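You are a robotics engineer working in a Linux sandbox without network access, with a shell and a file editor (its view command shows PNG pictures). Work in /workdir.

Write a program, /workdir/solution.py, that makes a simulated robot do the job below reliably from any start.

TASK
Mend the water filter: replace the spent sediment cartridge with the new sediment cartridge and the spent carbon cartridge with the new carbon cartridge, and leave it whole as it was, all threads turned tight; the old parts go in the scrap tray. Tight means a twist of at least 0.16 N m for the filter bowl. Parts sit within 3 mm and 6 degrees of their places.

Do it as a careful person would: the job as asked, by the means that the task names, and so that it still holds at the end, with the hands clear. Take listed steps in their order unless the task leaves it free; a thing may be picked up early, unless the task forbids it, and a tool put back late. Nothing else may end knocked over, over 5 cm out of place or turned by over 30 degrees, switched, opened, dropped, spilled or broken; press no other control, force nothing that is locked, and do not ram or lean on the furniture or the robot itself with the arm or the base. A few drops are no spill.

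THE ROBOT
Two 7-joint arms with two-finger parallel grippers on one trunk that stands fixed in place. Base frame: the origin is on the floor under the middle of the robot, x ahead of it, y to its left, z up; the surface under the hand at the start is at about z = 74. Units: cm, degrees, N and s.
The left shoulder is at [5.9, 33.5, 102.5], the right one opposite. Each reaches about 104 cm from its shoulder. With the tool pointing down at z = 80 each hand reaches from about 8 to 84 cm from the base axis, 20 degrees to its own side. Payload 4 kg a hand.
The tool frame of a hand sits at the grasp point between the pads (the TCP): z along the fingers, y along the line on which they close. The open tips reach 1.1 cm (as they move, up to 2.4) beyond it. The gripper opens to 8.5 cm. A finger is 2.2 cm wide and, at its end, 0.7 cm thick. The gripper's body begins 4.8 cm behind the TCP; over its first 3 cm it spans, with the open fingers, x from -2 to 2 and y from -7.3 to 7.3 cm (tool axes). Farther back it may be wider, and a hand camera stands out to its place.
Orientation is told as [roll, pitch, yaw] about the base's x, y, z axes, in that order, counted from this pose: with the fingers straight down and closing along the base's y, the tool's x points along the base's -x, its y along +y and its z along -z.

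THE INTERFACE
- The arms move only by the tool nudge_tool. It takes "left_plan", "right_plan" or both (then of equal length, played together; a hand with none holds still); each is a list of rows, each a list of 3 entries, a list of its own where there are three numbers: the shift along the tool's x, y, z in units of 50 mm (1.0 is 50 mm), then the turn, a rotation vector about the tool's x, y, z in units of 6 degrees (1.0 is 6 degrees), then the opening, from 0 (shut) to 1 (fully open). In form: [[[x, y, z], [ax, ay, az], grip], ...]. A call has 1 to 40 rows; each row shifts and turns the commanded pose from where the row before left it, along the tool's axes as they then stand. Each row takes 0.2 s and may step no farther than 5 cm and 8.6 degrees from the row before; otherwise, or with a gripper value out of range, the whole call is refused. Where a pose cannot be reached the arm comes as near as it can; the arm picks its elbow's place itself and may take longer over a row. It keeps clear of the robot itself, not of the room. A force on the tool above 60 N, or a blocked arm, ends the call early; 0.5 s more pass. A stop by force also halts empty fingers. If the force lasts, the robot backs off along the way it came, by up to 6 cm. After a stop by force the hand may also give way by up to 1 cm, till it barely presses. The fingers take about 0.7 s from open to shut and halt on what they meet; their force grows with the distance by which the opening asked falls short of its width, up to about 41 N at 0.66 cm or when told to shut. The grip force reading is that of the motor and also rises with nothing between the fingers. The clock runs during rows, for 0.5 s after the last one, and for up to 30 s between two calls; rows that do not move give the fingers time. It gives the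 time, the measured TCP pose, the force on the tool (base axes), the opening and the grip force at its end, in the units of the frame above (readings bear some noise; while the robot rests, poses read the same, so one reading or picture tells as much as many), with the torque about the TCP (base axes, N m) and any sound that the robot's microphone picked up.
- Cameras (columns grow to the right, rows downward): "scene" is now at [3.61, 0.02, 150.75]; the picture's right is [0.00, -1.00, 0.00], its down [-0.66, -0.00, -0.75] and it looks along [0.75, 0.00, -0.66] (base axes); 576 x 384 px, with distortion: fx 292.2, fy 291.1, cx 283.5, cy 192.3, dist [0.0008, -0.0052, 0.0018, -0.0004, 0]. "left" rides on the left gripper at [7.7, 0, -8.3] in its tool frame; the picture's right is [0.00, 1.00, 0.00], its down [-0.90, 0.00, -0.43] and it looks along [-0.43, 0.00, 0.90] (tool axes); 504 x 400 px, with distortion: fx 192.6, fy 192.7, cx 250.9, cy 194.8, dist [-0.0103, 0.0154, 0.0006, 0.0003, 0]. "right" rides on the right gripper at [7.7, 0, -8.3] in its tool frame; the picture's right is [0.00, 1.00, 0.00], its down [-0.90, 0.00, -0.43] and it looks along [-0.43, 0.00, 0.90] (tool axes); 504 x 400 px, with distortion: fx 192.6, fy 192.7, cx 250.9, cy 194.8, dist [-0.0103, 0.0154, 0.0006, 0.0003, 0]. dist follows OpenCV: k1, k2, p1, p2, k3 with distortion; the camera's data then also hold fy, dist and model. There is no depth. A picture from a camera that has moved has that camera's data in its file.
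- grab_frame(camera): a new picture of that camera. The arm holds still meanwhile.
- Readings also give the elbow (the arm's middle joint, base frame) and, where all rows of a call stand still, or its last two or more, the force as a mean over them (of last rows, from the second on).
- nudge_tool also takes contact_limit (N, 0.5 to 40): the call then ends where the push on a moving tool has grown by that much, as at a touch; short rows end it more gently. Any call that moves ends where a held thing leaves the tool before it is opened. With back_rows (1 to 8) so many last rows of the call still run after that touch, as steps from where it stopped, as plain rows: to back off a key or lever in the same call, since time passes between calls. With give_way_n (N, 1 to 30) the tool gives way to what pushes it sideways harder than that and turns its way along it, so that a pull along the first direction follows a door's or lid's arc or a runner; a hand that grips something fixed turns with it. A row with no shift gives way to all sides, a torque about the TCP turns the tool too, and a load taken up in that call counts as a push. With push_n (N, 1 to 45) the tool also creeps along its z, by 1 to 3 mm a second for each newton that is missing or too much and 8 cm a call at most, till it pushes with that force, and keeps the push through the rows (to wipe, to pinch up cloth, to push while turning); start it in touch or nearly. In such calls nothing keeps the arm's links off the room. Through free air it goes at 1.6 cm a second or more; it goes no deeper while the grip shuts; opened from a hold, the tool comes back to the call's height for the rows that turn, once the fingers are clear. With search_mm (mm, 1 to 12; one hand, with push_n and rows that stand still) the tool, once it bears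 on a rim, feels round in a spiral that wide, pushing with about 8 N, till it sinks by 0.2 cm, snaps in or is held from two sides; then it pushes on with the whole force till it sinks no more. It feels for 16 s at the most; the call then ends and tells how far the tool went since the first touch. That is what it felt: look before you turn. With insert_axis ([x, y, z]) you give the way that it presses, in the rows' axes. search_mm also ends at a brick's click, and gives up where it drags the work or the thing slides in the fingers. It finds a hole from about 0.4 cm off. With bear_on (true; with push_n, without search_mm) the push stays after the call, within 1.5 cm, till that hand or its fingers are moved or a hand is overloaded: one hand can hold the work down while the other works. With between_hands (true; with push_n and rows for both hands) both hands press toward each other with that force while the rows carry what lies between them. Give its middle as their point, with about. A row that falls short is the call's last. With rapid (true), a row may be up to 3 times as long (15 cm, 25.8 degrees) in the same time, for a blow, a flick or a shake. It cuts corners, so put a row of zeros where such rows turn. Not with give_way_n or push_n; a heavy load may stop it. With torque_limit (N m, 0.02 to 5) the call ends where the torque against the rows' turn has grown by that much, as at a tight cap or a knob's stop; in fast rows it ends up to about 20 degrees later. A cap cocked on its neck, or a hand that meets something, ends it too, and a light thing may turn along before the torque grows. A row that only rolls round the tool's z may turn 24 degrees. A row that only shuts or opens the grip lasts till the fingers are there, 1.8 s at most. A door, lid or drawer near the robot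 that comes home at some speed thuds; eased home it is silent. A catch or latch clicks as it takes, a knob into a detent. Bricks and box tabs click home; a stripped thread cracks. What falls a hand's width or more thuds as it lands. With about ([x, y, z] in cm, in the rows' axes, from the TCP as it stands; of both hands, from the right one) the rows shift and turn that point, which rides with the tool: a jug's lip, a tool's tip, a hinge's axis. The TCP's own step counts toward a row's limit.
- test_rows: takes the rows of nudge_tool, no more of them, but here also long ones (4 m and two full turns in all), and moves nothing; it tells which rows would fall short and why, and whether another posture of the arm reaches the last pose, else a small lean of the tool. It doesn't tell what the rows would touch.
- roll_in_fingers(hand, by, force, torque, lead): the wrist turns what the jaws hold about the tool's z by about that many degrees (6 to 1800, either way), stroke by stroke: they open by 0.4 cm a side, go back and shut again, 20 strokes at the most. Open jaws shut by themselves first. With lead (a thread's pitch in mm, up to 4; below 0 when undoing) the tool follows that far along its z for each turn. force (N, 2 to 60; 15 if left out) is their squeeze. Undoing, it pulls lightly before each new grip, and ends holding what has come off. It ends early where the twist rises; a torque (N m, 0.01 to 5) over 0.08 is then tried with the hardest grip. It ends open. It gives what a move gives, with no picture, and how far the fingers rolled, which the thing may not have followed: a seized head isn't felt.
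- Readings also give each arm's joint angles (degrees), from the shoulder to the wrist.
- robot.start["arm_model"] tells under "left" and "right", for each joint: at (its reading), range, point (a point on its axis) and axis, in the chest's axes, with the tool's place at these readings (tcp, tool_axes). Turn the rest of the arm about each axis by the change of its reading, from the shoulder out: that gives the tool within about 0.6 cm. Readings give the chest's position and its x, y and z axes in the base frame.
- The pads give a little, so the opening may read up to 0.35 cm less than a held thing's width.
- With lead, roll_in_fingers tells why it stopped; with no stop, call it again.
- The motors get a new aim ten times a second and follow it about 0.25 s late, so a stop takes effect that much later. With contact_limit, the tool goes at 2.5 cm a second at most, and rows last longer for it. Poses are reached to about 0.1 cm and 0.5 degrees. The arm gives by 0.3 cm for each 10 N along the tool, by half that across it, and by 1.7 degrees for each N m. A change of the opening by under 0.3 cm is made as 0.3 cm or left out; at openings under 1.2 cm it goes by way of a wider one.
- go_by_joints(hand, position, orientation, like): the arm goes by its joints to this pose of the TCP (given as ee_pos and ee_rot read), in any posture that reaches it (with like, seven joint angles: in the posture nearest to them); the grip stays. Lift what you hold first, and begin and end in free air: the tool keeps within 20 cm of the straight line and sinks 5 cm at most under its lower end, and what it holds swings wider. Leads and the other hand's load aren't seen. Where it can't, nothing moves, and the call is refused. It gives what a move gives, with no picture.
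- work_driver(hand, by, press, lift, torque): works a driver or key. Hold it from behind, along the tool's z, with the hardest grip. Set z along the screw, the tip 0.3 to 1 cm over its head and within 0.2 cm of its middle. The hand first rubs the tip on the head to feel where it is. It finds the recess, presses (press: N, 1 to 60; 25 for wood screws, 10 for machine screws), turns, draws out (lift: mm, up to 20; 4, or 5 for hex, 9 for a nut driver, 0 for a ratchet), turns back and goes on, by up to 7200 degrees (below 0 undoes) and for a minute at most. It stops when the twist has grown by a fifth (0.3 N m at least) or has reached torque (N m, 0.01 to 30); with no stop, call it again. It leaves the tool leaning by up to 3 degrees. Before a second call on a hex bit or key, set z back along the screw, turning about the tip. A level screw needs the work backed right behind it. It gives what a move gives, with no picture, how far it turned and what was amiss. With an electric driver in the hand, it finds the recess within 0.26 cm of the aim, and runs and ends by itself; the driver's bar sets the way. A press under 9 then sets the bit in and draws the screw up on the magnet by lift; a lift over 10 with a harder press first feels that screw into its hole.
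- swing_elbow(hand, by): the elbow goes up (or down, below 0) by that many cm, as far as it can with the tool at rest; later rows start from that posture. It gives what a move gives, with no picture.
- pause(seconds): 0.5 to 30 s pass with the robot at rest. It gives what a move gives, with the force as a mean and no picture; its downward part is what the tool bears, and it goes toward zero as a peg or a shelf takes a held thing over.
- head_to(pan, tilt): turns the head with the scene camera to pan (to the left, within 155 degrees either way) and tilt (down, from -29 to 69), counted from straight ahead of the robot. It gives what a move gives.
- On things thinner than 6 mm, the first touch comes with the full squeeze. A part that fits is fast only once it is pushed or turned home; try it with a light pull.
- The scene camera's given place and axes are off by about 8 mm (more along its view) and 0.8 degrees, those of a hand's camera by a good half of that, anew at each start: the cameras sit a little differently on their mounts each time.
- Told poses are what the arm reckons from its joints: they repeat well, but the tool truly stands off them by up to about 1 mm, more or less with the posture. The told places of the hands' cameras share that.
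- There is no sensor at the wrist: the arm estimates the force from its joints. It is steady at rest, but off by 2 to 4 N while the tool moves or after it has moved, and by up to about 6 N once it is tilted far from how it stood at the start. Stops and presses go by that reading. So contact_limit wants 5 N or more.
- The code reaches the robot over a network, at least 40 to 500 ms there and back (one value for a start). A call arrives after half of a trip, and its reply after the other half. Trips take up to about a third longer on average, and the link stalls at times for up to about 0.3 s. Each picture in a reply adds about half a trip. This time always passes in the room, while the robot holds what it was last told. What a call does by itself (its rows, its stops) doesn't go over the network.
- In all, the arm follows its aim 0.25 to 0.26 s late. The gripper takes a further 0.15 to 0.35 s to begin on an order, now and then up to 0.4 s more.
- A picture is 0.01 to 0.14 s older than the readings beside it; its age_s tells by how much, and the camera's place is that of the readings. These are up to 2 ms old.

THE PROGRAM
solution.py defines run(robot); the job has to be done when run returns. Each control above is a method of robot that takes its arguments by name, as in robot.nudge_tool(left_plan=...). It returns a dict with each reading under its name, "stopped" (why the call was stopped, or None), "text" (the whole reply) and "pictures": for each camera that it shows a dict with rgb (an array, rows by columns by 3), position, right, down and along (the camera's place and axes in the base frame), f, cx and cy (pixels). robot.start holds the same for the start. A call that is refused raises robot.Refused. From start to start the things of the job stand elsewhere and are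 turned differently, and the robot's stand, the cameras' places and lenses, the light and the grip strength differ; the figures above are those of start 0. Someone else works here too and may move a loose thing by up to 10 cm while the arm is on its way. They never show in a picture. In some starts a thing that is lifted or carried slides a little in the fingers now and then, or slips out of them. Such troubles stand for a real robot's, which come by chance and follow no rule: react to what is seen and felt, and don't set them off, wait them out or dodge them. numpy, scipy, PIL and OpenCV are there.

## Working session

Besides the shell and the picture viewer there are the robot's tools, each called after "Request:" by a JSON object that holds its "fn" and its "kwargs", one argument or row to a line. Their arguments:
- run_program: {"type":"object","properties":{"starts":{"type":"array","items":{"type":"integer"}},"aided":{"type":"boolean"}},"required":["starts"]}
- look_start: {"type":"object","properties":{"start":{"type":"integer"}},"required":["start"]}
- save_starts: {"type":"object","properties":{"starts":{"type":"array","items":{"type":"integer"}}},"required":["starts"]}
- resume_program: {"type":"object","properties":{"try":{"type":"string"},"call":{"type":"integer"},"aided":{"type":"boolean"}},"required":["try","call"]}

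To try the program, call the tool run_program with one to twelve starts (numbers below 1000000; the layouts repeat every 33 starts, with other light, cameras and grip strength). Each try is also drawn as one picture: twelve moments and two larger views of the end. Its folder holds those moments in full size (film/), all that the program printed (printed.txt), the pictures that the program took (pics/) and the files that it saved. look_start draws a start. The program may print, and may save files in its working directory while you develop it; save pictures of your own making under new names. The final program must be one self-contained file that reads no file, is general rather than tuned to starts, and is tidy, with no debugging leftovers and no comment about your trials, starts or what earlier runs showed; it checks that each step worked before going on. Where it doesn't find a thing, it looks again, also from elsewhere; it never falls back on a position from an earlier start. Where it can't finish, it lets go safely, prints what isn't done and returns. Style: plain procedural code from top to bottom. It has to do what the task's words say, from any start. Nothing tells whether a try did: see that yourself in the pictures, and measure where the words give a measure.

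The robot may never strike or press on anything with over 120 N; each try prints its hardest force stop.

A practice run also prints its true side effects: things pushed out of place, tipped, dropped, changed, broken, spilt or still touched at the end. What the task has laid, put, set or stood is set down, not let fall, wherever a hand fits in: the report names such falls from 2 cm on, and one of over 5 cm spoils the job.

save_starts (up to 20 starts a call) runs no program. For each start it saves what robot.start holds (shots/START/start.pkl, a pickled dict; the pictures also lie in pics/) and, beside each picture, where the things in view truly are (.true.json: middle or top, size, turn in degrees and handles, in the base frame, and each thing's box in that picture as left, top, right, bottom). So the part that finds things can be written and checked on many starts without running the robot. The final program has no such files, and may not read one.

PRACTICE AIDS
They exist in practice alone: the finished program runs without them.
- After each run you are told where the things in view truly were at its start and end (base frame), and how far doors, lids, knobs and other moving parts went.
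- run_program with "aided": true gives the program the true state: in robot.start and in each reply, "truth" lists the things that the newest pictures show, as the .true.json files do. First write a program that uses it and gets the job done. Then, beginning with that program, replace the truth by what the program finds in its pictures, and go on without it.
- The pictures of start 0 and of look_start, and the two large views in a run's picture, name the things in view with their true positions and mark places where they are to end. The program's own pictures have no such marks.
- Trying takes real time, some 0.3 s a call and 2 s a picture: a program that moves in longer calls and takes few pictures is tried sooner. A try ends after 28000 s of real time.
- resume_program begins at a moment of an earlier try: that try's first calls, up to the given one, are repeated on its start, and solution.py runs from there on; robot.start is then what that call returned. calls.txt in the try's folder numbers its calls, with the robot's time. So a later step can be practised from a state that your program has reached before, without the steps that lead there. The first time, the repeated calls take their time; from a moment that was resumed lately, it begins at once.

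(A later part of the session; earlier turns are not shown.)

```bash
cd /workdir/dev; cat p_3plan.py
```

```text
# ---------------------------------------------------------------- keeping track of the things

def view_from_above(hand, target, roll):
    """A picture of a spot on the table, taken with this roll of the wrist."""
    target = np.r_[target[:2], TABLE + 3]
    distance = np.linalg.norm((target - arms[hand]['shoulder'])[:2])
    lean = np.degrees(np.arcsin(np.clip((distance - np.clip(distance, 40, 58)) / 48, -0.4, 0.7)))
    axes = pointing_down(hand, target, roll, lean)
    place = target - 17 * axes[:, 2]
    arms[hand]['opening'] = FULL_OPENING
    balls = gripper_balls(FULL_OPENING)
    place = place + max(HEADROOM + 1 - lowest(balls, place, axes), 0) * UP
    for _ in range(12):
        if clearance(balls, place, axes, [things['leaflet'], things['table']]) < 3 or posture(hand, place, axes)[0] > MAX_SPAN - 1:
            place = place + 2 * unit([42, 18 * HANDS[hand], 0] - place * [1, 1, 0])
    travel(hand, place, axes)
    return look(hand)


def views_from_above(hand, target, rolls):
    return [view_from_above(hand, target, roll) for roll in np.multiply(rolls, np.copysign(1, wrist_roll(hand)))]


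def confirm(views, name, lenient=False):
    """Measure a thing again near where it is thought to be; False if it is not seen there.

    If lenient, a thing that would lie out of sight passes too.
    """
    thing = things[name]
    found, sure = measure(views, name, model_of(name), leeway(5, 1, 2, 0.2) if thing['rough'] and name not in FURNITURE else leeway(5, 1))
    out_of_sight = found['points_seen'] < 30
    if sure < SURE and name in FURNITURE:
        found, sure = search(views, name)
    if sure < SURE:
        return lenient and out_of_sight
    glimpse = found['points_seen'] < (90 if name in FURNITURE else 30)
    if thing['rough'] or not glimpse or np.linalg.norm(found['centre'] - thing['centre']) > 0.5:
        believe(name, found)
    return True


def confirm_mounted(views, name):
    """Whether the views show a part on its socket. If it sits askew or at an odd height, it has to come off again."""
    home = in_socket(name)
    fits = [measure(views, name, shifted(home, np.r_[0, 0, 0, rise * UP]), leeway(0, 0.15, 1.5, 0.5))
            for rise in ((0, 1.8) if name in CARTRIDGES else (0, -1, 1))]
    found, sure = max(fits, key=lambda entry: entry[1] - 0.1 * abs(entry[0]['centre'][2] - home['centre'][2]))
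    aside, high = np.linalg.norm((found['centre'] - home['centre'])[:2]), found['centre'][2] - home['centre'][2]
    if sure < SURE or aside > 1.3 or found['axes'][2, 2] < 0.97:
        return False
    amiss = aside > 0.5 or abs(high) > 0.6 or found['axes'][2, 2] < 0.99
    if name not in CARTRIDGES:
        sunk = -high if abs(high) > 0.4 else 0.0
        mount(name, BOWL_LOOSE - sunk)
        things[name].update(cocked=amiss, tight=False, turned=np.clip(360 * sunk / PITCH, 0, THREAD))
    elif amiss:
        believe(name, found)
    else:
        mount(name)
    return True


def places_to_look(name):
    """Where a thing is thought to be, where it was, then all over the table."""
    sweep = [(x, y, TABLE) for x, y in ((55, 0), (55, -28), (75, -25), (72, 0), (75, 25), (55, 28))]
    known = [spot for spot in [things[name]['centre']] + things[name].get('was', []) if from_table_edge(spot) > -5]
    return known + list(np.roll(sweep, state['setbacks'], axis=0))


def inspect(name):
    """Find a thing with a hand's camera."""
    for spot in places_to_look(name):
        views = views_from_above('left' if spot[1] > 0 else 'right', spot, (70, -70))
        if name not in FURNITURE and np.linalg.norm(spot - things['manifold']['centre']) < 20:
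            if confirm(views, 'manifold') and confirm_mounted(views, name):
                return
        found, sure = search(views, name)
        if sure >= SURE and np.linalg.norm((found['centre'] - spot)[:2]) > 10:
            views = views_from_above('left' if found['centre'][1] > 0 else 'right', found['centre'], (70, -70))
            found, sure = search(views, name)
        if sure >= SURE:
            believe(name, found)
            return
    raise Mishap(f'the {name} is nowhere to be seen')


def survey():
    """Look over the whole table and note roughly where anything that has moved is now."""
    for hand in HANDS:
        park(hand)
    state['overview'] = view = look('scene')
    believe('table', find_table(view))
    for name, thing in things.items():
        if thing['holder'] or name == 'table':
            continue
        found, sure = measure([view], name, model_of(name), leeway(3, 1))
        if not thing['rough'] and sure >= SURE and np.linalg.norm(found['centre'] - thing['centre']) < 1.2:
            continue
        found, sure = search([view], name)
        thing['rough'] = True
        thing.setdefault('was', [thing['centre']])
        if sure > 0.35:
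            believe(name, found, rough=True)


def calibrate(hand):
    """Measure the manifold from three sides, and with it how the hand's camera sits on its mount."""
    spots = places_to_look('manifold')
    views = views_from_above(hand, spots[state['setbacks'] // 2 % len(spots)], (130, 15, -100))
    for guess, _ in likely_poses(views, 'manifold', 4):
        found, sure = measure(views, 'manifold', guess, leeway(10, 2), calibrate=hand, reaches=(12, 12, 8, 6, 4, 3, 2.5, 2.5))
        if sure >= 0.72:
            believe('manifold', found)
            arms[hand]['calibrated'] = True
            return views
        mounts[hand] = np.zeros(6)
    raise Mishap(f'the {hand} camera did not get three like views of the manifold')


def tell_sockets_apart(views):
    """Of the two spent cartridges, the sediment one is the warmer in colour."""
    cool = [np.median([sample(view['cool'], project(view, things[f'spent {kind}']['centre'] + np.outer(np.linspace(0, 4, 9), UP)))
                       for view in views]) for kind in SOCKETS]
    if cool[0] > cool[1]:
        believe('manifold', shifted(things['manifold'], np.r_[np.pi * UP, 0, 0, 0]))


def get_bearings():
    """Calibrate all three cameras on the manifold."""
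    for hand in HANDS:
        if not arms[hand]['calibrated']:
            tell_sockets_apart(calibrate(hand))
    for hand in HANDS:
        park(hand)
    measure([look('scene')], 'manifold', model_of('manifold'), leeway(0.1, 0.05), calibrate='scene', reaches=(12, 8, 6, 4, 3, 2.5))
    survey()
    state['oriented'] = True


# ---------------------------------------------------------------- choosing grips and poses

def grip(name, slant, depth):
    """A part's centre and axes in the tool frame.

    Its axis crosses the fingers at this depth beyond the TCP; with a positive slant its foot points
    towards the camera's side.
    """
    axes = turn_about([0, 1, 0], slant) @ DOWN
    return depth * UP - (1.5 if name in CARTRIDGES else 6.5) * axes[:, 2], axes


def grips(name, where):
    """The ways to hold a part for carrying: (cost, slant, depth, opening).

    For a socket the camera has to see the part's foot and the manifold.
    """
    slants = {0: 0, 20: 0.1, 35: 0.3, 45: 0.7, 55: 2.0}
    if where != 'socket':
        slants.update({70: 2.5, 90: 2.5, -35: 2.5, -45: 2.5, -55: 3})
    depths = {0.6: 0, 1.55: 0.3, 2.1: 2.5} if name in CARTRIDGES else {0.0: 0, 0.8: 0.5}
    return [(a + b + c, slant, depth, width_of(name) + play) for slant, a in slants.items()
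            for depth, b in depths.items() for play, c in ((2.4, 0), (1.3, 1.5))]


def width_of(name):
    return 3.0 if name in CARTRIDGES else 4.25


def goals(name, where):
    """Poses in which a part may be put down: (cost, centre, axes)."""
    thing = things[name]
    if where == 'here':
        ends = (1, -1) if name in CARTRIDGES and not mounted(name) else (1,)
        return [(0, thing['centre'], axes_around(end * thing['axes'][:, 2])) for end in ends]
    if where == 'socket':
        return [(0, in_socket(name)['centre'], np.eye(3))]
    return tray_goals(name) if where == 'tray' else table_goals(name)


def tray_goals(name):
    """A cartridge lies best in one half of the tray, in line with its walls and clear of the other one."""
    place, axes = pose('tray')
    rest = [things[other] for other in things if other not in (name, 'tray')]
    offsets = np.array([(ahead, aside, 1.9) for ahead in (0, -1.5, 1.5) for aside in (-3.8, -2.8, -1.9, 0, 1.9, 2.8, 3.8)])
    found = []
    for turn in range(0, 360, 15):
        heading, askew = heading_of(axes[:, 0]) + turn, abs(wrapped(4 * turn)) / 4
        centres = place + offsets @ turn_about(UP, heading).T
        lines = centres[:, None] + np.outer(np.linspace(-4.5, 4.5, 7), level(heading))
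        to_wall = (np.array([7.7, 6.2]) - np.abs((lines - place) @ axes)[..., :2]).min((1, 2)) - 1.3
        to_rest = distance_to_things(rest, lines).min(1) - 1.5
        costs = 5 * ramp(np.abs(offsets[:, 1]), 2.6, 0) + ramp(to_wall, 1, 0) + 2 * ramp(to_rest, 2, 0) + 8 * ramp(to_rest, 0, -2) + askew / 30
        found += [(costs[k], centres[k], axes_around(level(heading))) for k in np.flatnonzero(to_wall > 0)]
    return found


def table_goals(name):
    """Bare spots near a part's socket, yet out of the way of the work there, and well in from the table's edge.

    Bowls had better stand. Cartridges had better lie pointing at a shoulder, not too near it.
    """
    spots, room = free_room(state['overview'])
    room = np.minimum(room, distance_to_things(all_but(name), spots + 2 * UP))
    for spot in state['bad spots']:
        room = np.minimum(room, np.linalg.norm(spots - spot, axis=1))
    to_sockets = np.min([np.linalg.norm((spots - in_socket(f'{kind} bowl')['centre'])[:, :2], axis=1) for kind in SOCKETS], axis=0)
    outwards = (spots - np.where(spots[:, 1:2] > 0, arms['left']['shoulder'], arms['right']['shoulder'])) * [1, 1, 0]
    costs = (0.6 * np.maximum(10 - room, 0) + 0.3 * np.maximum(18 - to_sockets, 0) + 9 * (room < 4.5)
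             + 0.09 * np.linalg.norm(spots - in_socket(name)['centre'], axis=1) + 0.25 * np.maximum(spots[:, 0] - 62, 0)
             + 0.15 * np.maximum(24 - from_table_edge(spots), 0)
             + 5 * ramp(np.linalg.norm(outwards, axis=1), 56, 42) * (name in CARTRIDGES))
    best = np.argsort(costs)[np.r_[0:20, 20:260:8]]
    (lying_cost, lying), (standing_cost, standing) = ((0, 1.55), (4, 4.5)) if name in CARTRIDGES else ((6, 2.9), (0, 0))
    return ([(costs[k] + lying_cost, spots[k] + lying * UP, axes_around(level(heading_of(outwards[k]) + turn)))
             for k in best[::5] for turn in (-15, 15, 165, 195)]
            + [(costs[k] + standing_cost, spots[k] + standing * UP, np.eye(3)) for k in best])


def obstacles(hand, name, places):
    """What a hand that handles a part near these places has to keep clear of."""
    return [thing for other, thing in things.items()
            if other != name and (other == 'table' or np.linalg.norm(thing['centre'] - places, axis=-1).min() < 45)
            and not (mounted(other) and kind_of(other) == kind_of(name))
            and not (other in CARTRIDGES and in_tray(other))] + [other_arm(hand)]


def hallmark(places, axes):
    """A point behind the hand's camera, by which tool poses can be told apart."""
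    return places + axes @ [8, 0, -15]


def best_pose(hand, name, local, opening, targets, where):
    """The cheapest tool pose that has a part, held like this, at one of the targets; None if there is none.

    Where the finger tips would land first, a part may be let go a little above the tray or the table.
    """
    if not targets:
        return None
    spins = turn_about(UP, np.arange(0, 360, 7.5))
    extra, centres, target_axes = (np.repeat(column, len(spins), axis=0) for column in zip(*targets))
    axes = target_axes @ np.tile(spins, (len(targets), 1, 1)) @ local[1].T
    usable = (axes[:, 2, 2] < -0.5) & (np.abs(axes[:, 2, 1]) < 0.45)
    extra, centres, axes = extra[usable], centres[usable], axes[usable]
    places, ways = centres - axes @ local[0], way_out(axes)
    balls = np.vstack([gripper_balls(opening), gripper_balls(width_of(name))])
    early = np.clip(TABLE + 0.55 - lowest(balls, places, axes), 0, 1.2) * (where in ('tray', 'table'))
    places = places + early[:, None] * UP
    floor = lowest(balls, places, axes)
    crossing = np.max(-HANDS[hand] * np.array([places, places - arms[hand]['lengths'][2] * axes[..., 2]])[..., 1], axis=0)
    least_rise = 9.8 if name not in CARTRIDGES and (where == 'socket' or mounted(name)) else 7.0
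    wanted = HEADROOM - np.minimum(floor, lowest(load_balls(things[name]['solids'], *local), places, axes))
    rises = np.minimum(wanted, room_to_rise(hand, places, axes, ways))
    low, high = posture(hand, places, axes), posture(hand, places + rises[:, None] * ways, axes)
    span, bend, roll, swivel, _ = np.maximum(np.abs(low), np.abs(high))
    least_span, least_bend, _, _, pitch = np.minimum(low, high)
    to_wall = clearance(balls[balls[:, 3] > 2], places, axes, [things['table']])
    costs = (extra + 3 * early + 0.15 * (wanted - rises) + ramp(crossing, 5, MAX_CROSSING) + 2 * ramp(to_wall, 6, 0)
             + (np.arccos(np.clip(-axes[:, 2, 2], -1, 1)) / 0.8) ** 2 + 6 * np.abs(axes[:, 2, 1])
             + 1.5 * ramp(span, 64, MAX_SPAN) + 2 * ramp(low[0], 68, MAX_SPAN) + 2 * ramp(least_span, 36, MIN_SPAN)
             + 2 * ramp(bend, 95, 112) + 5 * ramp(least_bend, 28, 0) + 3 * ramp(roll, 125, 175) + 3 * ramp(swivel, 100, 160)
             + 2 * ramp(pitch, 16, MIN_PITCH) + 0.002 * np.abs(high[2] - wrist_roll(hand))
             + sum(2 * ramp(np.linalg.norm(hallmark(places, axes) - mark, axis=1), 12, 4) for mark in state['failed poses']))
    costs[(floor < TABLE + 0.05) | (rises < np.minimum(wanted, least_rise)) | (crossing > MAX_CROSSING) | (to_wall < 0.5)
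          | (low[0] > MAX_SPAN) | (least_span < MIN_SPAN) | (pitch < MIN_PITCH) | (bend > 112) | (roll > 170) | (swivel > 165)] = np.inf
    ranked = np.argsort(costs)[:min(np.isfinite(costs).sum(), 400)]
    for first in range(0, len(ranked), 32):
        batch = ranked[first:first + 32]
        way_down = places[batch] + np.multiply.outer([0, 0.15, 0.35, 0.65, 1], rises[batch, None] * ways[batch])
        gaps = (distance_to_things(obstacles(hand, name, places[batch]), placed(balls, way_down, axes[batch])) - balls[:, 3]).min(0)
        tips, bulk = gaps.min(1), gaps[:, balls[:, 3] > 1.5].min(1)
        totals = np.where((tips > 0.05) & (bulk > 0.5), costs[batch] + ramp(tips, 0.8, 0) + 3 * ramp(bulk, 3, 0.5), np.inf)
        k = batch[totals.argmin()]
        if np.isfinite(totals.min()):
            return dict(cost=totals.min(), hand=hand, local=local, opening=opening, place=places[k], axes=axes[k], rise=rises[k])
    return None


def plan_carry(name, where):
    """The hand, grip and pose that serve best both for taking a part and for putting it down."""
    here, there = goals(name, 'here'), goals(name, where)
    picks = [(cost, best_pose(hand, name, grip(name, slant, depth), opening, here, 'here'))
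             for hand in HANDS for cost, slant, depth, opening in grips(name, where)]
    best, least = None, np.inf
    for cost, pick in sorted(((cost + pick['cost'], pick) for cost, pick in picks if pick), key=lambda pair: pair[0]):
        if cost + min((target[0] for target in there), default=0) > least:
            break
        drop = best_pose(pick['hand'], name, pick['local'], width_of(name) + 1.1, there, where)
        if drop and cost + drop['cost'] < least:
            best, least = pick, cost + drop['cost']
    return best


def plan_turning(name):
    """A grip for turning a bowl on its socket: from straight above if an arm reaches so, else leaning."""
    for slant in (0, -20, -32):
        plans = [best_pose(hand, name, grip(name, slant, 0.0), 6.4, goals(name, 'here'), 'here') for hand in HANDS]
        if any(plans):
            return min(filter(None, plans), key=lambda plan: plan['cost'])
    raise Mishap(f'the {name} is out of reach')
```

```bash
cd /workdir/dev; cat p_1see.py; cat hook.py; cat chk.py; ls ../runs | tail -40
```

```text
# ---------------------------------------------------------------- pictures

def project(view, points, mount=None):
    """Pixels of base-frame points; those behind the camera come out far off the picture."""
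    mount = mounts[view['camera']] if mount is None else mount
    seen = (points - view['eye']) @ (Rotation.from_rotvec(mount[:3]).as_matrix() @ view['axes']).T + mount[3:]
    x, y = np.moveaxis(np.clip(seen[..., :2] / np.maximum(seen[..., 2:], 1e-3), -3, 3), -1, 0)
    k1, k2, p1, p2, k3 = view['dist']
    r2 = np.minimum(x * x + y * y, 3.5)
    radial = 1 + r2 * (k1 + r2 * (k2 + r2 * k3))
    return np.stack([x * radial + 2 * p1 * x * y + p2 * (r2 + 2 * x * x),
                     y * radial + p1 * (r2 + 2 * y * y) + 2 * p2 * x * y], -1) * view['focal'] + view['middle']


def sample(image, pixels, outside=0.0):
    """Interpolated values of an image at an array of pixels."""
    flat = pixels.reshape(-1, 2).astype(np.float32)
    grid = np.resize(flat, (len(flat) // 1024 + 1, 1024, 2))
    values = cv2.remap(image, grid, None, cv2.INTER_LINEAR, borderMode=cv2.BORDER_CONSTANT, borderValue=(outside,) * 3)
    return values.reshape(-1, *image.shape[2:])[:len(flat)].reshape(pixels.shape[:-1] + image.shape[2:])


def open_part(view, balls):
    """A mask of the pixels that these balls (base frame) leave free."""
    height, width = view['rgb'].shape[:2]
    pixels = np.stack(np.meshgrid(np.arange(2, width, 4), np.arange(2, height, 4)), -1)
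    rays = unit(np.dstack([(pixels - view['middle']) / view['focal'], np.ones(pixels.shape[:2])])) @ view['axes']
    towards = balls[:, :3] - view['eye']
    span = np.linalg.norm(towards, axis=1)
    far = span > balls[:, 3] + 1
    covered = rays @ unit(towards[far]).T > np.sqrt(1 - ((balls[far, 3] + 0.3) / span[far]) ** 2)
    mask = cv2.resize((~covered.any(-1)).astype(np.float32), (width, height))
    return cv2.erode(mask, np.ones((5, 5), np.uint8), borderValue=0)


def develop(picture, camera, balls):
    """A picture with its camera's data and a map of likeness for each colour, judged against the table's wood."""
    axes = Rotation.from_matrix(np.array([picture['right'], picture['down'], picture['along']], float)).as_matrix()
    rgb = cv2.GaussianBlur(picture['rgb'].astype(np.float32), (0, 0), 0.7)
    view = dict(camera=camera, rgb=rgb, axes=axes, eye=np.array(picture['position'], float),
                focal=np.array([picture['f'], picture.get('fy', picture['f'])]),
                middle=np.array([picture['cx'], picture['cy']]), dist=picture.get('dist', np.zeros(5)))
    view['free'] = open_part(view, balls)
    log = np.log(rgb + 4)
    red, cool, light = log[..., 0] - log[..., 1], log[..., 2] - log[..., 0], log[..., 1]
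    table = project(view, np.stack(np.meshgrid(np.arange(46, 80, 0.7), np.arange(-45, 45, 0.7), TABLE), -1).reshape(-1, 3))
    table = table[sample(view['free'], table) > 0.9]
    if len(table) < 300:
        table = np.argwhere(view['free'] > 0.9)[::50, ::-1]
    tones = sample(np.dstack([red, cool, light]), table)
    if camera not in wood_tint:
        warm = tones[(tones[:, 1] < np.percentile(tones[:, 1], 70)) & (tones[:, 0] < np.median(tones[:, 0]) + 0.2)]
        wood_tint[camera] = np.median(warm[:, :2], axis=0)
    wooden = np.abs(tones[:, :2] - wood_tint[camera]).sum(1) < 0.2
    red, cool = red - wood_tint[camera][0], cool - wood_tint[camera][1]
    light = light - np.median(tones[wooden if wooden.sum() > 50 else slice(None), 2])
    neutral = ramp(cool, 0.15, 0.3) * ramp(cool, 0.95, 0.75)
    view['cool'] = cool
    view['maps'] = dict(wood=ramp(np.abs(cool), 0.3, 0.17) * ramp(light, -0.7, -0.4),
                        steel=neutral * ramp(light, -0.55, -0.25), paper=neutral * ramp(light, -0.3, 0.0),
                        white=neutral * ramp(light, -0.35, 0.05), dark=neutral * ramp(light, 0.0, -0.3),
                        black=neutral * ramp(light, -0.1, -0.35), grey=neutral * ramp(light, 0.9, 0.6) * ramp(light, -0.85, -0.55),
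                        brown=ramp(red - cool / 2, 0.13, 0.22) * ramp(red, 0.5, 0.38),
                        glass=ramp(cool, 0.08, 0.2) * ramp(cool, 0.95, 0.75) * ramp(light, -0.9, -0.6),
                        blue=ramp(cool, 0.7, 0.95), red=ramp(red, 0.35, 0.55))
    return view


def outline(solid, eye):
    """Points and tangents along a solid's silhouette, with the eye given in the thing's own frame."""
    shape, centre, half, colour = solid
    rounding = ROUNDING.get(colour, 0)
    half, eye = np.array(half, float) - rounding, eye - centre
    points, tangents = [], []
    if shape == 'box':
        for along in range(3):
            a, b = (along + 1) % 3, (along + 2) % 3
            steps = np.linspace(-1, 1, min(int(half[along] * 2.4), 28) + 2)[1:-1] * max(half[along] - 0.3, 0)
            for sa, sb in ((1, 1), (1, -1), (-1, 1), (-1, -1)):
                if (sa * eye[a] > half[a]) != (sb * eye[b] > half[b]):
                    edge = np.zeros((len(steps), 3))
                    edge[:, along], edge[:, a], edge[:, b] = steps, sa * half[a], sb * half[b]
                    points += list(edge)
                    tangents += [np.eye(3)[along]] * len(steps)
    else:
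        radius, length = half[0], half[2]
        facing = np.arctan2(eye[1], eye[0])
        spread = np.arccos(min(1, radius / (np.hypot(eye[0], eye[1]) + 1e-9)))
        for end in (-1, 1):
            for angle in np.linspace(-np.pi, np.pi, int(radius * 16), endpoint=False):
                if (abs(angle) < spread) != (end * eye[2] > length):
                    c, s = np.cos(facing + angle), np.sin(facing + angle)
                    points.append((radius * c, radius * s, end * length))
                    tangents.append((-s, c, 0))
            for z in np.linspace(-1, 1, int(length * 4) + 2)[1:-1] * length if spread > 0.5 else []:
                points.append((radius * np.cos(facing + end * spread), radius * np.sin(facing + end * spread), z))
                tangents.append(UP)
    points, tangents = np.array(points), np.array(tangents, float)
    outward = unit(np.cross(tangents, eye - points))
    return centre + points + rounding * outward * np.sign((outward * points).sum(1))[:, None], tangents


def in_sight(view, points, own, blockers):
    """Which points of a solid are in the picture with neither the robot nor another solid of these things before them."""
    steps = np.minimum(np.arange(0.4, 24, 0.6), np.linalg.norm(view['eye'] - points, axis=1)[:, None])
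    path = points[:, None] + unit(view['eye'] - points)[:, None] * steps[..., None]
    clear = sample(view['free'], project(view, points)) > 0.9
    for thing in blockers:
        for solid in thing['solids']:
            if solid[3] != 'red' and not (thing is blockers[0] and solid is own):
                clear &= distance_to_solid(thing, solid, path).min(1) > 0.1
    return clear


def match_edges(view, thing, others, reach):
    """Outline points of a thing (own frame), their normals in the picture, the edges found near them, and weights."""
    found = []
    offsets = np.arange(-reach - 3, reach + 3.01, 0.5)
    for solid in thing['solids']:
        if solid[3] is None:
            continue
        local, tangents = outline(solid, (view['eye'] - thing['centre']) @ thing['axes'])
        points = local @ thing['axes'].T + thing['centre']
        clear = in_sight(view, points, solid, [thing] + others)
        if not clear.any():
            continue
        local, tangents, points = local[clear], tangents[clear], points[clear]
        pixels = project(view, points)
        along = unit(project(view, points + 0.01 * tangents @ thing['axes'].T) - pixels + 1e-9)
        normals = along[:, ::-1] * [1, -1]
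        inside = project(view, thing['axes'] @ solid[1] + thing['centre'])
        normals *= np.where(((pixels - inside) * normals).sum(1) < 0, -1, 1)[:, None]
        lines = pixels[:, None] + normals[:, None] * offsets[:, None]
        colours = sum(sample(view['rgb'], lines + k * along[:, None]) for k in (-1, 0, 1)) / 3
        like = sample(view['maps'][solid[3]], lines)
        slope = np.linalg.norm(colours[:, 2:] - colours[:, :-2], axis=-1)
        before, middle, after = slope[:, 4:-6], slope[:, 5:-5], slope[:, 6:-4]
        inner, outer = (like[:, :-12] + like[:, 2:-10]) / 2, (like[:, 12:] + like[:, 10:-2]) / 2
        merit = ramp(middle, 2, 14) * (0.1 + 0.9 * inner) * (1 - 0.6 * outer) * (middle >= before) * (middle > after)
        merit *= sample(view['free'], lines[:, 6:-6]) > 0.9
        best = (merit * np.exp(-0.5 * (offsets[6:-6] / reach) ** 2) * middle ** 0.3).argmax(1)
        rows = np.arange(len(best))
        a, b, c = before[rows, best], middle[rows, best], after[rows, best]
        shift = offsets[6:-6][best] + np.clip(0.25 * (a - c) / np.minimum(a - 2 * b + c, -1e-6), -0.25, 0.25)
        found.append((local, normals, pixels + normals * shift[:, None], merit[rows, best]))
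    return [np.concatenate(column) for column in zip(*found)] if found else None


def shifted(thing, step):
    """The thing moved by step: a rotation vector about its centre, then a shift."""
    return dict(thing, centre=thing['centre'] + step[3:], axes=Rotation.from_rotvec(step[:3]).as_matrix() @ thing['axes'])


def fit(views, thing, freedom, others=(), reaches=(10, 6, 4, 2.5, 2.5), calibrate=None):
    """Move a thing until its outline lies on the edges in the views.

    freedom has a row for each way in which it may move, of the size that is to be expected.
    With calibrate, that camera's mount is fitted too. Returns the thing, the share of its visible
    outline that lies on fitting edges, and the number of outline points in sight.
    """
    count = len(freedom)
    mount_size = np.repeat([0.006, 0.3], 3)
    x = np.r_[np.zeros(count), mounts[calibrate] / mount_size] if calibrate else np.zeros(count)
    matches = []

    def errors(x):
        moved = shifted(thing, x[:count] @ freedom)
        return np.concatenate([((project(view, local @ moved['axes'].T + moved['centre'],
                                         x[count:] * mount_size if view['camera'] == calibrate else None) - edges) * normals).sum(1)
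                               for view, (local, normals, edges, _) in matches])

    for reach in reaches:
        matches = [(view, match_edges(view, shifted(thing, x[:count] @ freedom), list(others), reach)) for view in views]
        matches = [m for m in matches if m[1]]
        if not matches:
            return thing, 0.0, 0
        merit = np.concatenate([m[1][3] for m in matches])
        slopes = np.column_stack([errors(x + 1e-4 * e) for e in np.eye(len(x))])
        slopes = (slopes - errors(x)[:, None]) / 1e-4
        for width in (0.8, 0.5, 0.3, 0.25):
            error = errors(x)
            weight = merit / (1 + (error / (width * reach)) ** 2) ** 2
            x = x - np.linalg.solve(slopes.T @ (slopes * weight[:, None]) + np.eye(len(x)), slopes.T @ (weight * error) + x)
        if calibrate:
            mounts[calibrate] = x[count:] * mount_size
    return shifted(thing, x[:count] @ freedom), np.mean((np.abs(errors(x)) < 1.3) & (merit > 0.15)), len(merit)



# ---------------------------------------------------------------- finding things

def find_table(view):
    """The pose of the table: that in which wood lies just within its edges and something else just beyond."""
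    steps = np.linspace(-0.95, 0.95, 24)
    sides = level(np.arange(0, 360, 90))
    rim = np.concatenate([(side + np.outer(steps, np.cross(UP, side))) * TABLE_TOP for side in sides])
    outward = np.repeat(sides, len(steps), axis=0)
    centres = np.stack(np.meshgrid(np.arange(60.0, 100), np.arange(-22.0, 22), TABLE), -1).reshape(-1, 3)
    tone = np.log(view['rgb'] + 4)
    found = []
    for axes in turn_about(UP, np.arange(-9, 10, 3)):
        inner, outer = (project(view, centres[:, None] + (rim + gap * outward) @ axes.T) for gap in (-1.5, 1.5))
        contrast = np.minimum(np.abs(sample(tone, inner) - sample(tone, outer)).max(-1), 0.3)
        scores = (contrast * sample(view['maps']['wood'] * view['free'], inner)).mean(1)
        found.append((scores.max(), dict(centre=centres[scores.argmax()], axes=axes)))
    return max(found, key=lambda entry: entry[0])[1]


def from_table_edge(points):
    table = things['table']
    return (TABLE_TOP - np.abs((points - table['centre']) @ table['axes']))[..., :2].min(-1)


def stances(name):
    """The ways in which a thing may rest on the table: (axes, height of its centre)."""
    if name in FURNITURE:
        return [(turn_about(UP, turn) @ things[name]['axes'], things[name]['centre'][2]) for turn in range(-90, 90, 6)]
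    if name in CARTRIDGES:
        return [(np.eye(3), TABLE + 4.8)] + [(axes_around(level(h)), TABLE + 1.7) for h in range(0, 180, 12)]
    return [(np.eye(3), TABLE)] + [(axes_around(unit(level(h) - 0.08 * UP)), TABLE + 2.9) for h in range(0, 360, 15)]


def marks(thing):
    """Each coloured solid with points within it and points just around it."""
    spread = np.random.default_rng(0).uniform(-1, 1, (600, 3))
    for solid in thing['solids']:
        _, centre, half, colour = solid
        if colour:
            rest = [dict(thing, solids=[s for s in thing['solids'] if s is not solid and s[3]])]
            within, around = ((centre + spread * size) @ thing['axes'].T + thing['centre']
                              for size in (np.multiply(half, 0.95), half + 2.5 * np.sign(half)))
            within = within[(distance_to_solid(thing, solid, within) < 1e-6) & (distance_to_things(rest, within + UP) > 0)]
            around = around[(distance_to_solid(thing, solid, np.array([around, around - 1.5 * UP])).min(0) > 1.0)
                            & (around[:, 2] > TABLE) & (distance_to_things(rest, around) > 0)]
            count = 24 if max(half) < 8 else 60
            yield solid, within[:count], around[:count]


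def unexplained(view, others):
    """A mask of the pixels that show neither the robot nor one of these things, the tray aside."""
    mask = view['free'].copy()
    steps = np.linspace(-1, 1, 15)
    block = np.stack(np.meshgrid(steps, steps, [-1, 1]), -1).reshape(-1, 3)
    rims = np.array([level(a) + z * UP for a in range(0, 360, 30) for z in (-1, 1)])
    for thing in others:
        for shape, centre, half, colour in thing['solids']:
            points = (centre + (block if shape == 'box' else rims) * half) @ thing['axes'].T + thing['centre']
            points = points[unit(points - view['eye']) @ view['axes'][2] > 0.35]
            if colour not in (None, 'red') and len(points) > 2:
                cv2.fillConvexPoly(mask, cv2.convexHull(project(view, points).astype(np.int32)), 0)
    return mask


def near_edges(view):
    """A mask of the pixels near a sharp edge, which glare lacks."""
    slope = np.hypot(*(np.linalg.norm(np.gradient(view['rgb'], axis=axis), axis=-1) for axis in (0, 1)))
    return cv2.dilate(ramp(slope, 5, 10).astype(np.float32), cv2.getStructuringElement(cv2.MORPH_ELLIPSE, (21, 21)))


def likely_poses(views, name, count):
    """The poses of a thing that best suit the colours in the views, with their scores.

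    Those near its last place are preferred, and none lies under the leaflet.
    """
    cell = 0.7
    grid = np.stack(np.meshgrid(np.arange(22, 118, cell), np.arange(-75, 75, cell), 0, indexing='ij'), -1)[:, :, 0]
    solids, rests = model_of(name)['solids'], stances(name)
    masks = [unexplained(view, all_but(name)) for view in views]
    crisp = [near_edges(view) for view in views]
    layers = {}

    def likeness(colour, points):
        total = 0
        for x, y, z in points:
            if (colour, round(z)) not in layers:
                seen = sum(sample(np.dstack([view['maps'][colour] * mask * (edges if colour in ('white', 'grey') else 1), mask]),
                                  project(view, grid + round(z) * UP)) for view, mask, edges in zip(views, masks, crisp))
                layers[colour, round(z)] = seen[..., 0] / np.maximum(seen[..., 1], 1)
            total = total + np.roll(layers[colour, round(z)], (-round(x / cell), -round(y / cell)), (0, 1))
        return total / max(len(points), 1)

    scores = np.array([np.mean([likeness(colour, within) * (0.6 + 0.4 * likeness('wood', around)) - 0.7 * likeness(colour, around)
                                for (*_, colour), within, around in marks(new_thing(solids, height * UP, axes))], axis=0)
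                       for axes, height in rests])
    scores *= (from_table_edge(grid) > 2) & (np.hypot(grid[..., 0], grid[..., 1]) < 104)
    scores *= 1 - 0.35 * ramp(np.linalg.norm((grid - things[name]['centre'])[..., :2], axis=-1), 7, 20)
    if name != 'leaflet':
        scores *= distance_to_things([things['leaflet']], grid + (TABLE + 7) * UP) > 3.5
    poses = []
    while len(poses) < count and scores.max() > 0.05:
        k, i, j = np.unravel_index(scores.argmax(), scores.shape)
        poses.append((new_thing(solids, grid[i, j] + rests[k][1] * UP, rests[k][0]), scores.max()))
        alike = [np.abs(axes.T @ rests[k][0]).diagonal().min() > 0.75 for axes, _ in rests]
        scores[alike, max(i - 5, 0):i + 6, max(j - 5, 0):j + 6] = 0
    return poses


def filled(views, thing, others):
    """How well the part of a thing that is in sight has its colours."""
    shares = []
    for solid, within, _ in marks(thing):
        seen = np.concatenate([sample(view['maps'][solid[3]], project(view, within))[in_sight(view, within, solid, [thing] + others)]
                               for view in views])
        shares += [seen.mean()] if len(seen) > 2 else []
    return np.mean(shares) if shares else 0.0


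def leeway(turn, shift, tilt=0.0, rise=0.0):
    """Freedom for fit: degrees about the vertical, cm along the table, degrees of tilt and cm of height."""
    sizes = np.r_[np.radians([tilt, tilt, turn]), shift, shift, rise]
    return np.diag(sizes)[sizes > 0]


def model_of(name):
    """A thing as it is to be fitted: the manifold includes what is in its sockets."""
    parts = [(shape, centre + part['local'][0], half, colour if colour == 'blue' else None)
             for part in things.values() if part['holder'] == name for shape, centre, half, colour in part['solids']]
    return dict(things[name], solids=things[name]['solids'] + parts)


def all_but(name):
    return [thing for other, thing in things.items() if name not in (other, thing['holder'])]


def measure(views, name, guess, freedom, **options):
    """The guess fitted to the views, and a figure from 0 to 1 for how surely the thing is there."""
    options.setdefault('reaches', (4, 3, 2.5) if views[0]['camera'] == 'scene' else (12, 8, 6, 4, 2.5, 2.5))
    others = [thing for thing in all_but(name) if np.linalg.norm(thing['centre'] - guess['centre']) < 45]
    found, share, count = fit(views, guess, freedom, others, **options)
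    return dict(found, points_seen=count), share * ramp(count, 5, 25) * ramp(filled(views, found, others), 0.1, 0.6)


def search(views, name):
    """The likeliest pose of a thing anywhere on the table, and how sure it is. The table's edge can mimic an outline."""
    freedom = leeway(15, 2) if name in FURNITURE else leeway(15, 2, 15, 1.5) if len(views) > 1 else leeway(15, 2, 0, 0.5)
    fits = []
    for guess, score in likely_poses(views, name, 4 if name in FURNITURE else 8):
        found, sure = measure(views, name, guess, freedom)
        fits.append((found, sure * ramp(from_table_edge(found['centre']), -2, 6), score))
    return max(fits, key=lambda entry: entry[1] * entry[2] ** 0.5, default=(None, 0.0))[:2]


def free_room(view):
    """Points on the table, and how far each is from anything that is not plain wood."""
    cell = 0.5
    grid = np.stack(np.meshgrid(np.arange(28, 90, cell), np.arange(-55, 55, cell), TABLE, indexing='ij'), -1)[:, :, 0]
    pixels = project(view, grid)
    tone = np.log(sample(view['rgb'], pixels) + 4)
    contrast = np.abs(tone - cv2.GaussianBlur(tone, (0, 0), 2)).max(-1)
    plain = (sample((view['maps']['wood'] + view['maps']['white']) * view['free'], pixels) > 0.4) & (contrast < 0.07)
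    plain = cv2.medianBlur(np.pad(plain[2:-2, 2:-2], 2).astype(np.uint8), 3) * (contrast < 0.12).astype(np.uint8)
    room = cv2.distanceTransform(plain, cv2.DIST_L2, 5) * cell
    return grid[::4, ::4].reshape(-1, 3), np.minimum(room, from_table_edge(grid) - 2)[::4, ::4].ravel()




# ---- dev hook
import pickle, time, builtins, traceback
np.set_printoptions(precision=2, suppress=True, linewidth=170)
LOG = open('log.txt', 'w'); DEV = dict(n=0, calls=0, truth=[], views=[])
def log(*a):
    builtins.print(f"[{DEV['calls']}|{state['readings']['time_s']:.0f}]", *a, file=LOG); LOG.flush()
def print(*a):
    log('##', *a)
    if not str(a[0])[0].isdigit(): builtins.print(*a)
def truth_of(name, c):
    key = {'manifold': 'filter manifold', 'tray': 'scrap'}.get(name, 'filter bowl' if 'bowl' in name else name + ' cartridge')
    l = [t for t in DEV['truth'] if t['name'] == key]
    return min(l, key=lambda t: np.linalg.norm(np.array(t.get('centre', t.get('top'))) - c)) if l else None
def off(name, th):
    c = th['centre'] + (4.88 * th['axes'][:, 2] if 'bowl' in name else 3.1 * UP if name == 'manifold' else 0.4 * UP if name == 'tray' else 0)
    t = truth_of(name, c)
    return f"err {c - t.get('centre', t.get('top'))} tilt {np.degrees(np.arccos(min(1, abs(th['axes'][2, 2])))):.0f}/{t.get('tilt')}" if t else ''
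_command = command
def command(control, **k):
    DEV['calls'] += 1
    e0 = {h: reading(h, 'elbow') for h in HANDS}
    r = _command(control, **k)
    if 'pictures' in r and r['pictures'] and r.get('truth'): DEV['truth'] = r['truth']
    if control == 'grab_frame': DEV['pic'] = r['pictures'][k['camera']]
    if control == 'test_rows' and 'fall short' in r['text']: log('   test:', r['text'].split('(')[1][:60])
    if control == 'go_by_joints': log('   JOINTS', k['hand'], np.array(k['like']).round(), r[k['hand'] + '_joint angles'])
    if control == 'swing_elbow': log('   SWING', k['hand'], e0[k['hand']], r[k['hand'] + '_elbow'])
    if 'left_elbow' in r:
        for h in HANDS: DEV['ey' + h] = max(DEV.get('ey' + h, 0), abs(r[h + '_elbow'][1])); DEV['j2'] = min(DEV.get('j2', 99), r[h + '_joint angles'][1])
    snd = [l for l in r['text'].split('\n') if 'sound' in l.lower() or 'heard' in l]
    if snd: log('   SOUND', snd)
    if control == 'nudge_tool' and (r['stopped'] or 'torque_limit' in k):
        h = 'left' if 'left_plan' in k else 'right'; log('   stop:', (r['stopped'] or '').split('): ')[-1][:24], r[h + '_ee_pos'], 'F', r[h + '_force'], 'Tz', r[h + '_ft_torque'][2], 'w', r[h + '_grip_width'], len(k[h + '_plan']))
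    return r
_look = look
def look(cam):
    v = _look(cam); DEV['n'] += 1; v['n'] = DEV['n']
    cv2.imwrite(f"v{v['n']:03d}.jpg", DEV['pic']['rgb'][..., ::-1], [1, 97])
    pickle.dump(dict(pic={k: x for k, x in DEV['pic'].items() if k != 'rgb'}, cam=cam, truth=DEV['truth'], things=things, mounts=mounts, tint=wood_tint, arms=arms,
                     readings={k: x for k, x in state['readings'].items() if k not in ('pictures', 'arm_model')}), open(f"v{v['n']:03d}.pkl", 'wb'))
    return v
_measure = measure
def measure(views, name, guess, freedom, **o):
    f, s = _measure(views, name, guess, freedom, **o)
    if not DEV.get('quiet') and abs(guess['centre'][1]) < 100: log(f"   v{views[-1]['n']} {views[0]['camera'][0]} {name} {s:.2f} n{f['points_seen']} d{f['centre'] - guess['centre']}", off(name, f))
    return f, s
_search = search
def search(views, name):
    DEV['quiet'] = True; f, s = _search(views, name); DEV['quiet'] = False
    log(f"   v{views[-1]['n']} {views[0]['camera'][0]} SEARCH {name} {s:.2f}", f and f['centre'], f and off(name, f)); return f, s
def dplan(p):
    return f"{p['hand']} c{p['cost']:.1f} slant{np.degrees(np.arctan2(-p['local'][1][0,2],-p['local'][1][2,2])):.0f} lean{np.degrees(np.arccos(min(1,-p['axes'][2,2]))):.0f} y{np.degrees(p['axes'][2,1]):.0f} o{p['opening']:.1f} r{p['rise']:.0f} {p['place']} post{np.array(posture(p['hand'],p['place'],p['axes'])).round()}"
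_reach_for = reach_for
def reach_for(name, plan):
    log('   plan', dplan(plan)); _reach_for(name, plan); log('   at', pose(plan['hand'])[0] - plan['place'], reading(plan['hand'], 'joint angles'))
_hover = hover_over_goal
def hover_over_goal(name, where):
    p = _hover(name, where); log('   drop', dplan(p), reading(p['hand'], 'joint angles')[4:]); return p
_feel = feel_way
def feel_way(hand, place, axes, beyond=0.0, force=6):
    s = _feel(hand, place, axes, beyond, force)
    if beyond or abs(s) > 0.2: log(f'   feel short {s:.2f}')
    return s
_borne = twist_borne
def twist_borne(hand):
    t = _borne(hand); log(f'   borne {t:.2f}', [round(x['turned']) for x in things.values() if 'turned' in x]); return t
_run = run
def run(robot):
    t0 = time.process_time()
    try: _run(robot)
    except Exception: log(traceback.format_exc()); builtins.print(traceback.format_exc()[-600:])
    builtins.print('cpu', round(time.process_time() - t0), 'elbows', DEV.get('eyleft'), DEV.get('eyright'), 'j2', DEV.get('j2'))
def true_local(name, truth, slant0):
    th = things[name]; p, R = pose(th['holder']); DEV['truth'] = truth; t = truth_of(name, th['centre'] + (4.88 * th['axes'][:, 2] if 'bowl' in name else 0))
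    if not t: return None
    S = np.arange(slant0 - 40, slant0 + 40, 0.25); A = turn_about([0, 1, 0], S) @ DOWN; tl = np.degrees(np.arccos(np.clip((A[:, :, 2] @ R.T)[:, 2], -1, 1)))
    k = (np.minimum(abs(tl - t['tilt']), abs(180 - tl - t['tilt'])) + 0.05 * abs(S - slant0)).argmin()
    return (t['centre'] - p) @ R - (4.88 * A[k][:, 2] if 'bowl' in name else 0), A[k], S[k]
def slant_of(a): return np.degrees(np.arctan2(-a[0, 2], -a[2, 2]))
_lift = lift
def lift(name, hand):
    ok = _lift(name, hand)
    if ok: DEV['slant0'] = slant_of(things[name]['local'][1])
    return ok
_mih = measure_in_hand
def measure_in_hand(view, name):
    th = things[name]; before = th['local']; ok = _mih(view, name); t = true_local(name, DEV['truth'], DEV.get('slant0', slant_of(before[1])))
    log(f"   v{view['n']} HAND {ok:.2f} was {before[0]} {slant_of(before[1]):.0f} now {th['local'][0]} {slant_of(th['local'][1]):.0f}", f"true {t[0]} {t[2]:.0f}" if t else ''); return ok
_cmd2 = command
def command(control, **k):
    if state['readings']['time_s'] > 2600 or DEV['calls'] > 1700: raise SystemError('too long')
    return _cmd2(control, **k)
def load_state(robot, run, n):
    d = pickle.load(open(f'/workdir/runs/{run}/v{n:03d}.pkl', 'rb'))
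    state.update({'robot': robot, 'readings': robot.start, 'oriented': True, 'checked': False, 'setbacks': 0, 'bad spots': [], 'failed poses': []})
    for a, k in ((things, 'things'), (mounts, 'mounts'), (arms, 'arms'), (wood_tint, 'tint')): a.clear(); a.update(d[k])
    for nm, t in things.items(): t['solids'] = WALL if nm == 'table' else solids_of(nm)
def true_socket(name):
    t = truth_of('manifold', np.zeros(3)); return np.r_[t['centre'][:2], TABLE + (SEATED if name in CARTRIDGES else BOWL_LOOSE)] + SOCKETS[kind_of(name)] * level(t['yaw'])
import sys,glob,pickle,re,numpy as np
for pat in sys.argv[1:]:
  for d in sorted(glob.glob(f'/workdir/runs/{pat}')):
    fs=sorted(glob.glob(d+'/v*.pkl'))
    if not fs: continue
    t=pickle.load(open(fs[-1],'rb'))['truth']; g=lambda n:[x for x in t if x['name']==n]
    L=open(d+'/log.txt').read(); fin=[]
    for blk in L.split('##'):
        if 'tighten' in blk.split('\n')[0]: fin.append('/'.join(re.findall(r'borne (\S+)',blk)[-2:]))
    print(d.split('/')[-1],' '.join(f"{n.split()[0][0]}{n.split()[1][0]}:{','.join(str(x['centre'][2]) for x in g(n))}" for n in ('filter bowl','new sediment cartridge','new carbon cartridge','spent sediment cartridge','spent carbon cartridge')),fin)
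019_start26
019_start27
020_start0
020_start10
020_start21
020_start23
020_start24
020_start27
020_start32
020_start4
021_start1
021_start12
021_start22
021_start23
021_start24
021_start26
021_start8
021_start9
022_start11
022_start13
022_start14
022_start17
022_start19
022_start2
022_start20
022_start25
022_start28
022_start3
022_start30
022_start6
023_start36
023_start38
023_start40
023_start44
023_start48
023_start49
023_start51
023_start60
023_start62
023_start64
```

```bash
cd /workdir/dev; python3 chk.py '023_*'; ls ../runs/023_start38 | grep -v '^v'; cat ../runs/023_start38/printed.txt; grep '##' ../runs/023_start38/log.txt; echo; grep -il "dropped" -r ../runs --include=*.txt --include=*.json | head
```

```text
023_start36 fb:83.5,86.7 ns:82.9 nc:82.9 ss:75.9 sc:75.9 ['0.04/0.83', '0.27/0.53']
023_start38 fb:83.5,83.5 ns:82.9 nc:82.9 ss:75.9 sc:75.9 ['0.32/0.45', '0.10/0.72']
023_start40 fb:83.5,83.5 ns:82.9 nc:82.9 ss:75.9 sc:75.9 ['0.21/0.70', '0.34/0.45']
023_start44 fb:83.5,86.8 ns:82.9 nc:82.9 ss:75.9 sc:75.9 ['0.51/0.34', '0.42/0.62']
023_start48 fb:83.5,83.3 ns:82.9 nc:82.9 ss:75.9 sc:75.9 ['0.22/0.51', '-0.01/0.76']
023_start49 fb:83.5,83.5 ns:82.9 nc:82.9 ss:75.9 sc:75.9 ['0.25/0.52', '0.01/0.75']
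023_start51 fb:83.5,83.5 ns:82.9 nc:82.9 ss:75.9 sc:75.9 ['0.29/0.53', '-0.02/0.60']
023_start60 fb:83.5,83.5 ns:82.9 nc:82.9 ss:75.9 sc:75.9 ['0.27/0.52', '0.22/0.71']
023_start62 fb:83.5,83.5 ns:82.9 nc:82.9 ss:75.9 sc:75.9 ['0.25/0.59', '0.59/0.51']
023_start64 fb:83.5,83.5 ns:82.9 nc:82.9 ss:75.9 sc:75.9 ['0.27/0.61', '0.17/0.74']
calls.txt
film
film.png
log.txt
pics
printed.txt
solution.py
    inject spent sediment [81. 29. 91.]
    the spent sediment slipped out of the fingers
    the new sediment slipped out of the fingers
    inject sediment bowl [60. 21. 76.]
    inject spent carbon [73. 17. 96.]
    the spent carbon slipped out of the fingers
    the carbon bowl is not where it was
    the carbon bowl slipped out of the fingers
cpu 36 elbows 40.59 41.89 j2 14.1
[7|9] ## 9 s: find the filter
[33|48] ## 48 s: look at the tray
[40|59] ## 59 s: look at the new sediment
[50|74] ## 74 s: look at the new carbon
[57|85] ## 85 s: unscrew the sediment bowl
[106|191] ## 191 s: put the sediment bowl down (table)
[118|213] ## 213 s: take the spent sediment cartridge
[128|235] ## 235 s: put the spent sediment down (tray)
[134|246] ## INJECT spent sediment [80.73 28.62 90.56]
[135|250] ##     the spent sediment slipped out of the fingers
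[139|255] ## 255 s: look at the spent sediment
[147|266] ## 266 s: take the new sediment cartridge
[161|292] ##     the new sediment slipped out of the fingers
[166|299] ## 299 s: look at the new sediment
[173|310] ## 310 s: take the new sediment cartridge
[186|332] ## 332 s: put the new sediment down (socket)
[213|369] ## 369 s: take the sediment bowl
[227|393] ## INJECT sediment bowl [60.09 21.07 76.2 ]
[229|399] ## 399 s: put the sediment bowl down (socket)
[245|422] ## 422 s: tighten the sediment bowl
[300|540] ## 540 s: unscrew the carbon bowl
[351|651] ## 651 s: put the carbon bowl down (table)
[363|675] ## 675 s: take the spent carbon cartridge
[375|702] ## 702 s: put the spent carbon down (tray)
[380|712] ## INJECT spent carbon [73.4  17.28 95.66]
[381|715] ##     the spent carbon slipped out of the fingers
[385|720] ## 720 s: look at the spent carbon
[392|730] ## 730 s: take the spent carbon cartridge
[405|752] ## 752 s: put the spent carbon down (tray)
[414|770] ## 770 s: take the new carbon cartridge
[426|792] ## 792 s: put the new carbon down (socket)
[438|812] ## 812 s: take the carbon bowl
[447|826] ##     the carbon bowl is not where it was
[451|830] ## 830 s: look at the carbon bowl
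[458|840] ## 840 s: take the carbon bowl
[468|859] ## 859 s: put the carbon bowl down (socket)
[471|861] ##     the carbon bowl slipped out of the fingers
[475|866] ## 866 s: look at the carbon bowl
[482|877] ## 877 s: take the carbon bowl
[494|899] ## 899 s: put the carbon bowl down (socket)
[507|919] ## 919 s: tighten the carbon bowl
[557|1028] ## 1028 s: look the work over
```

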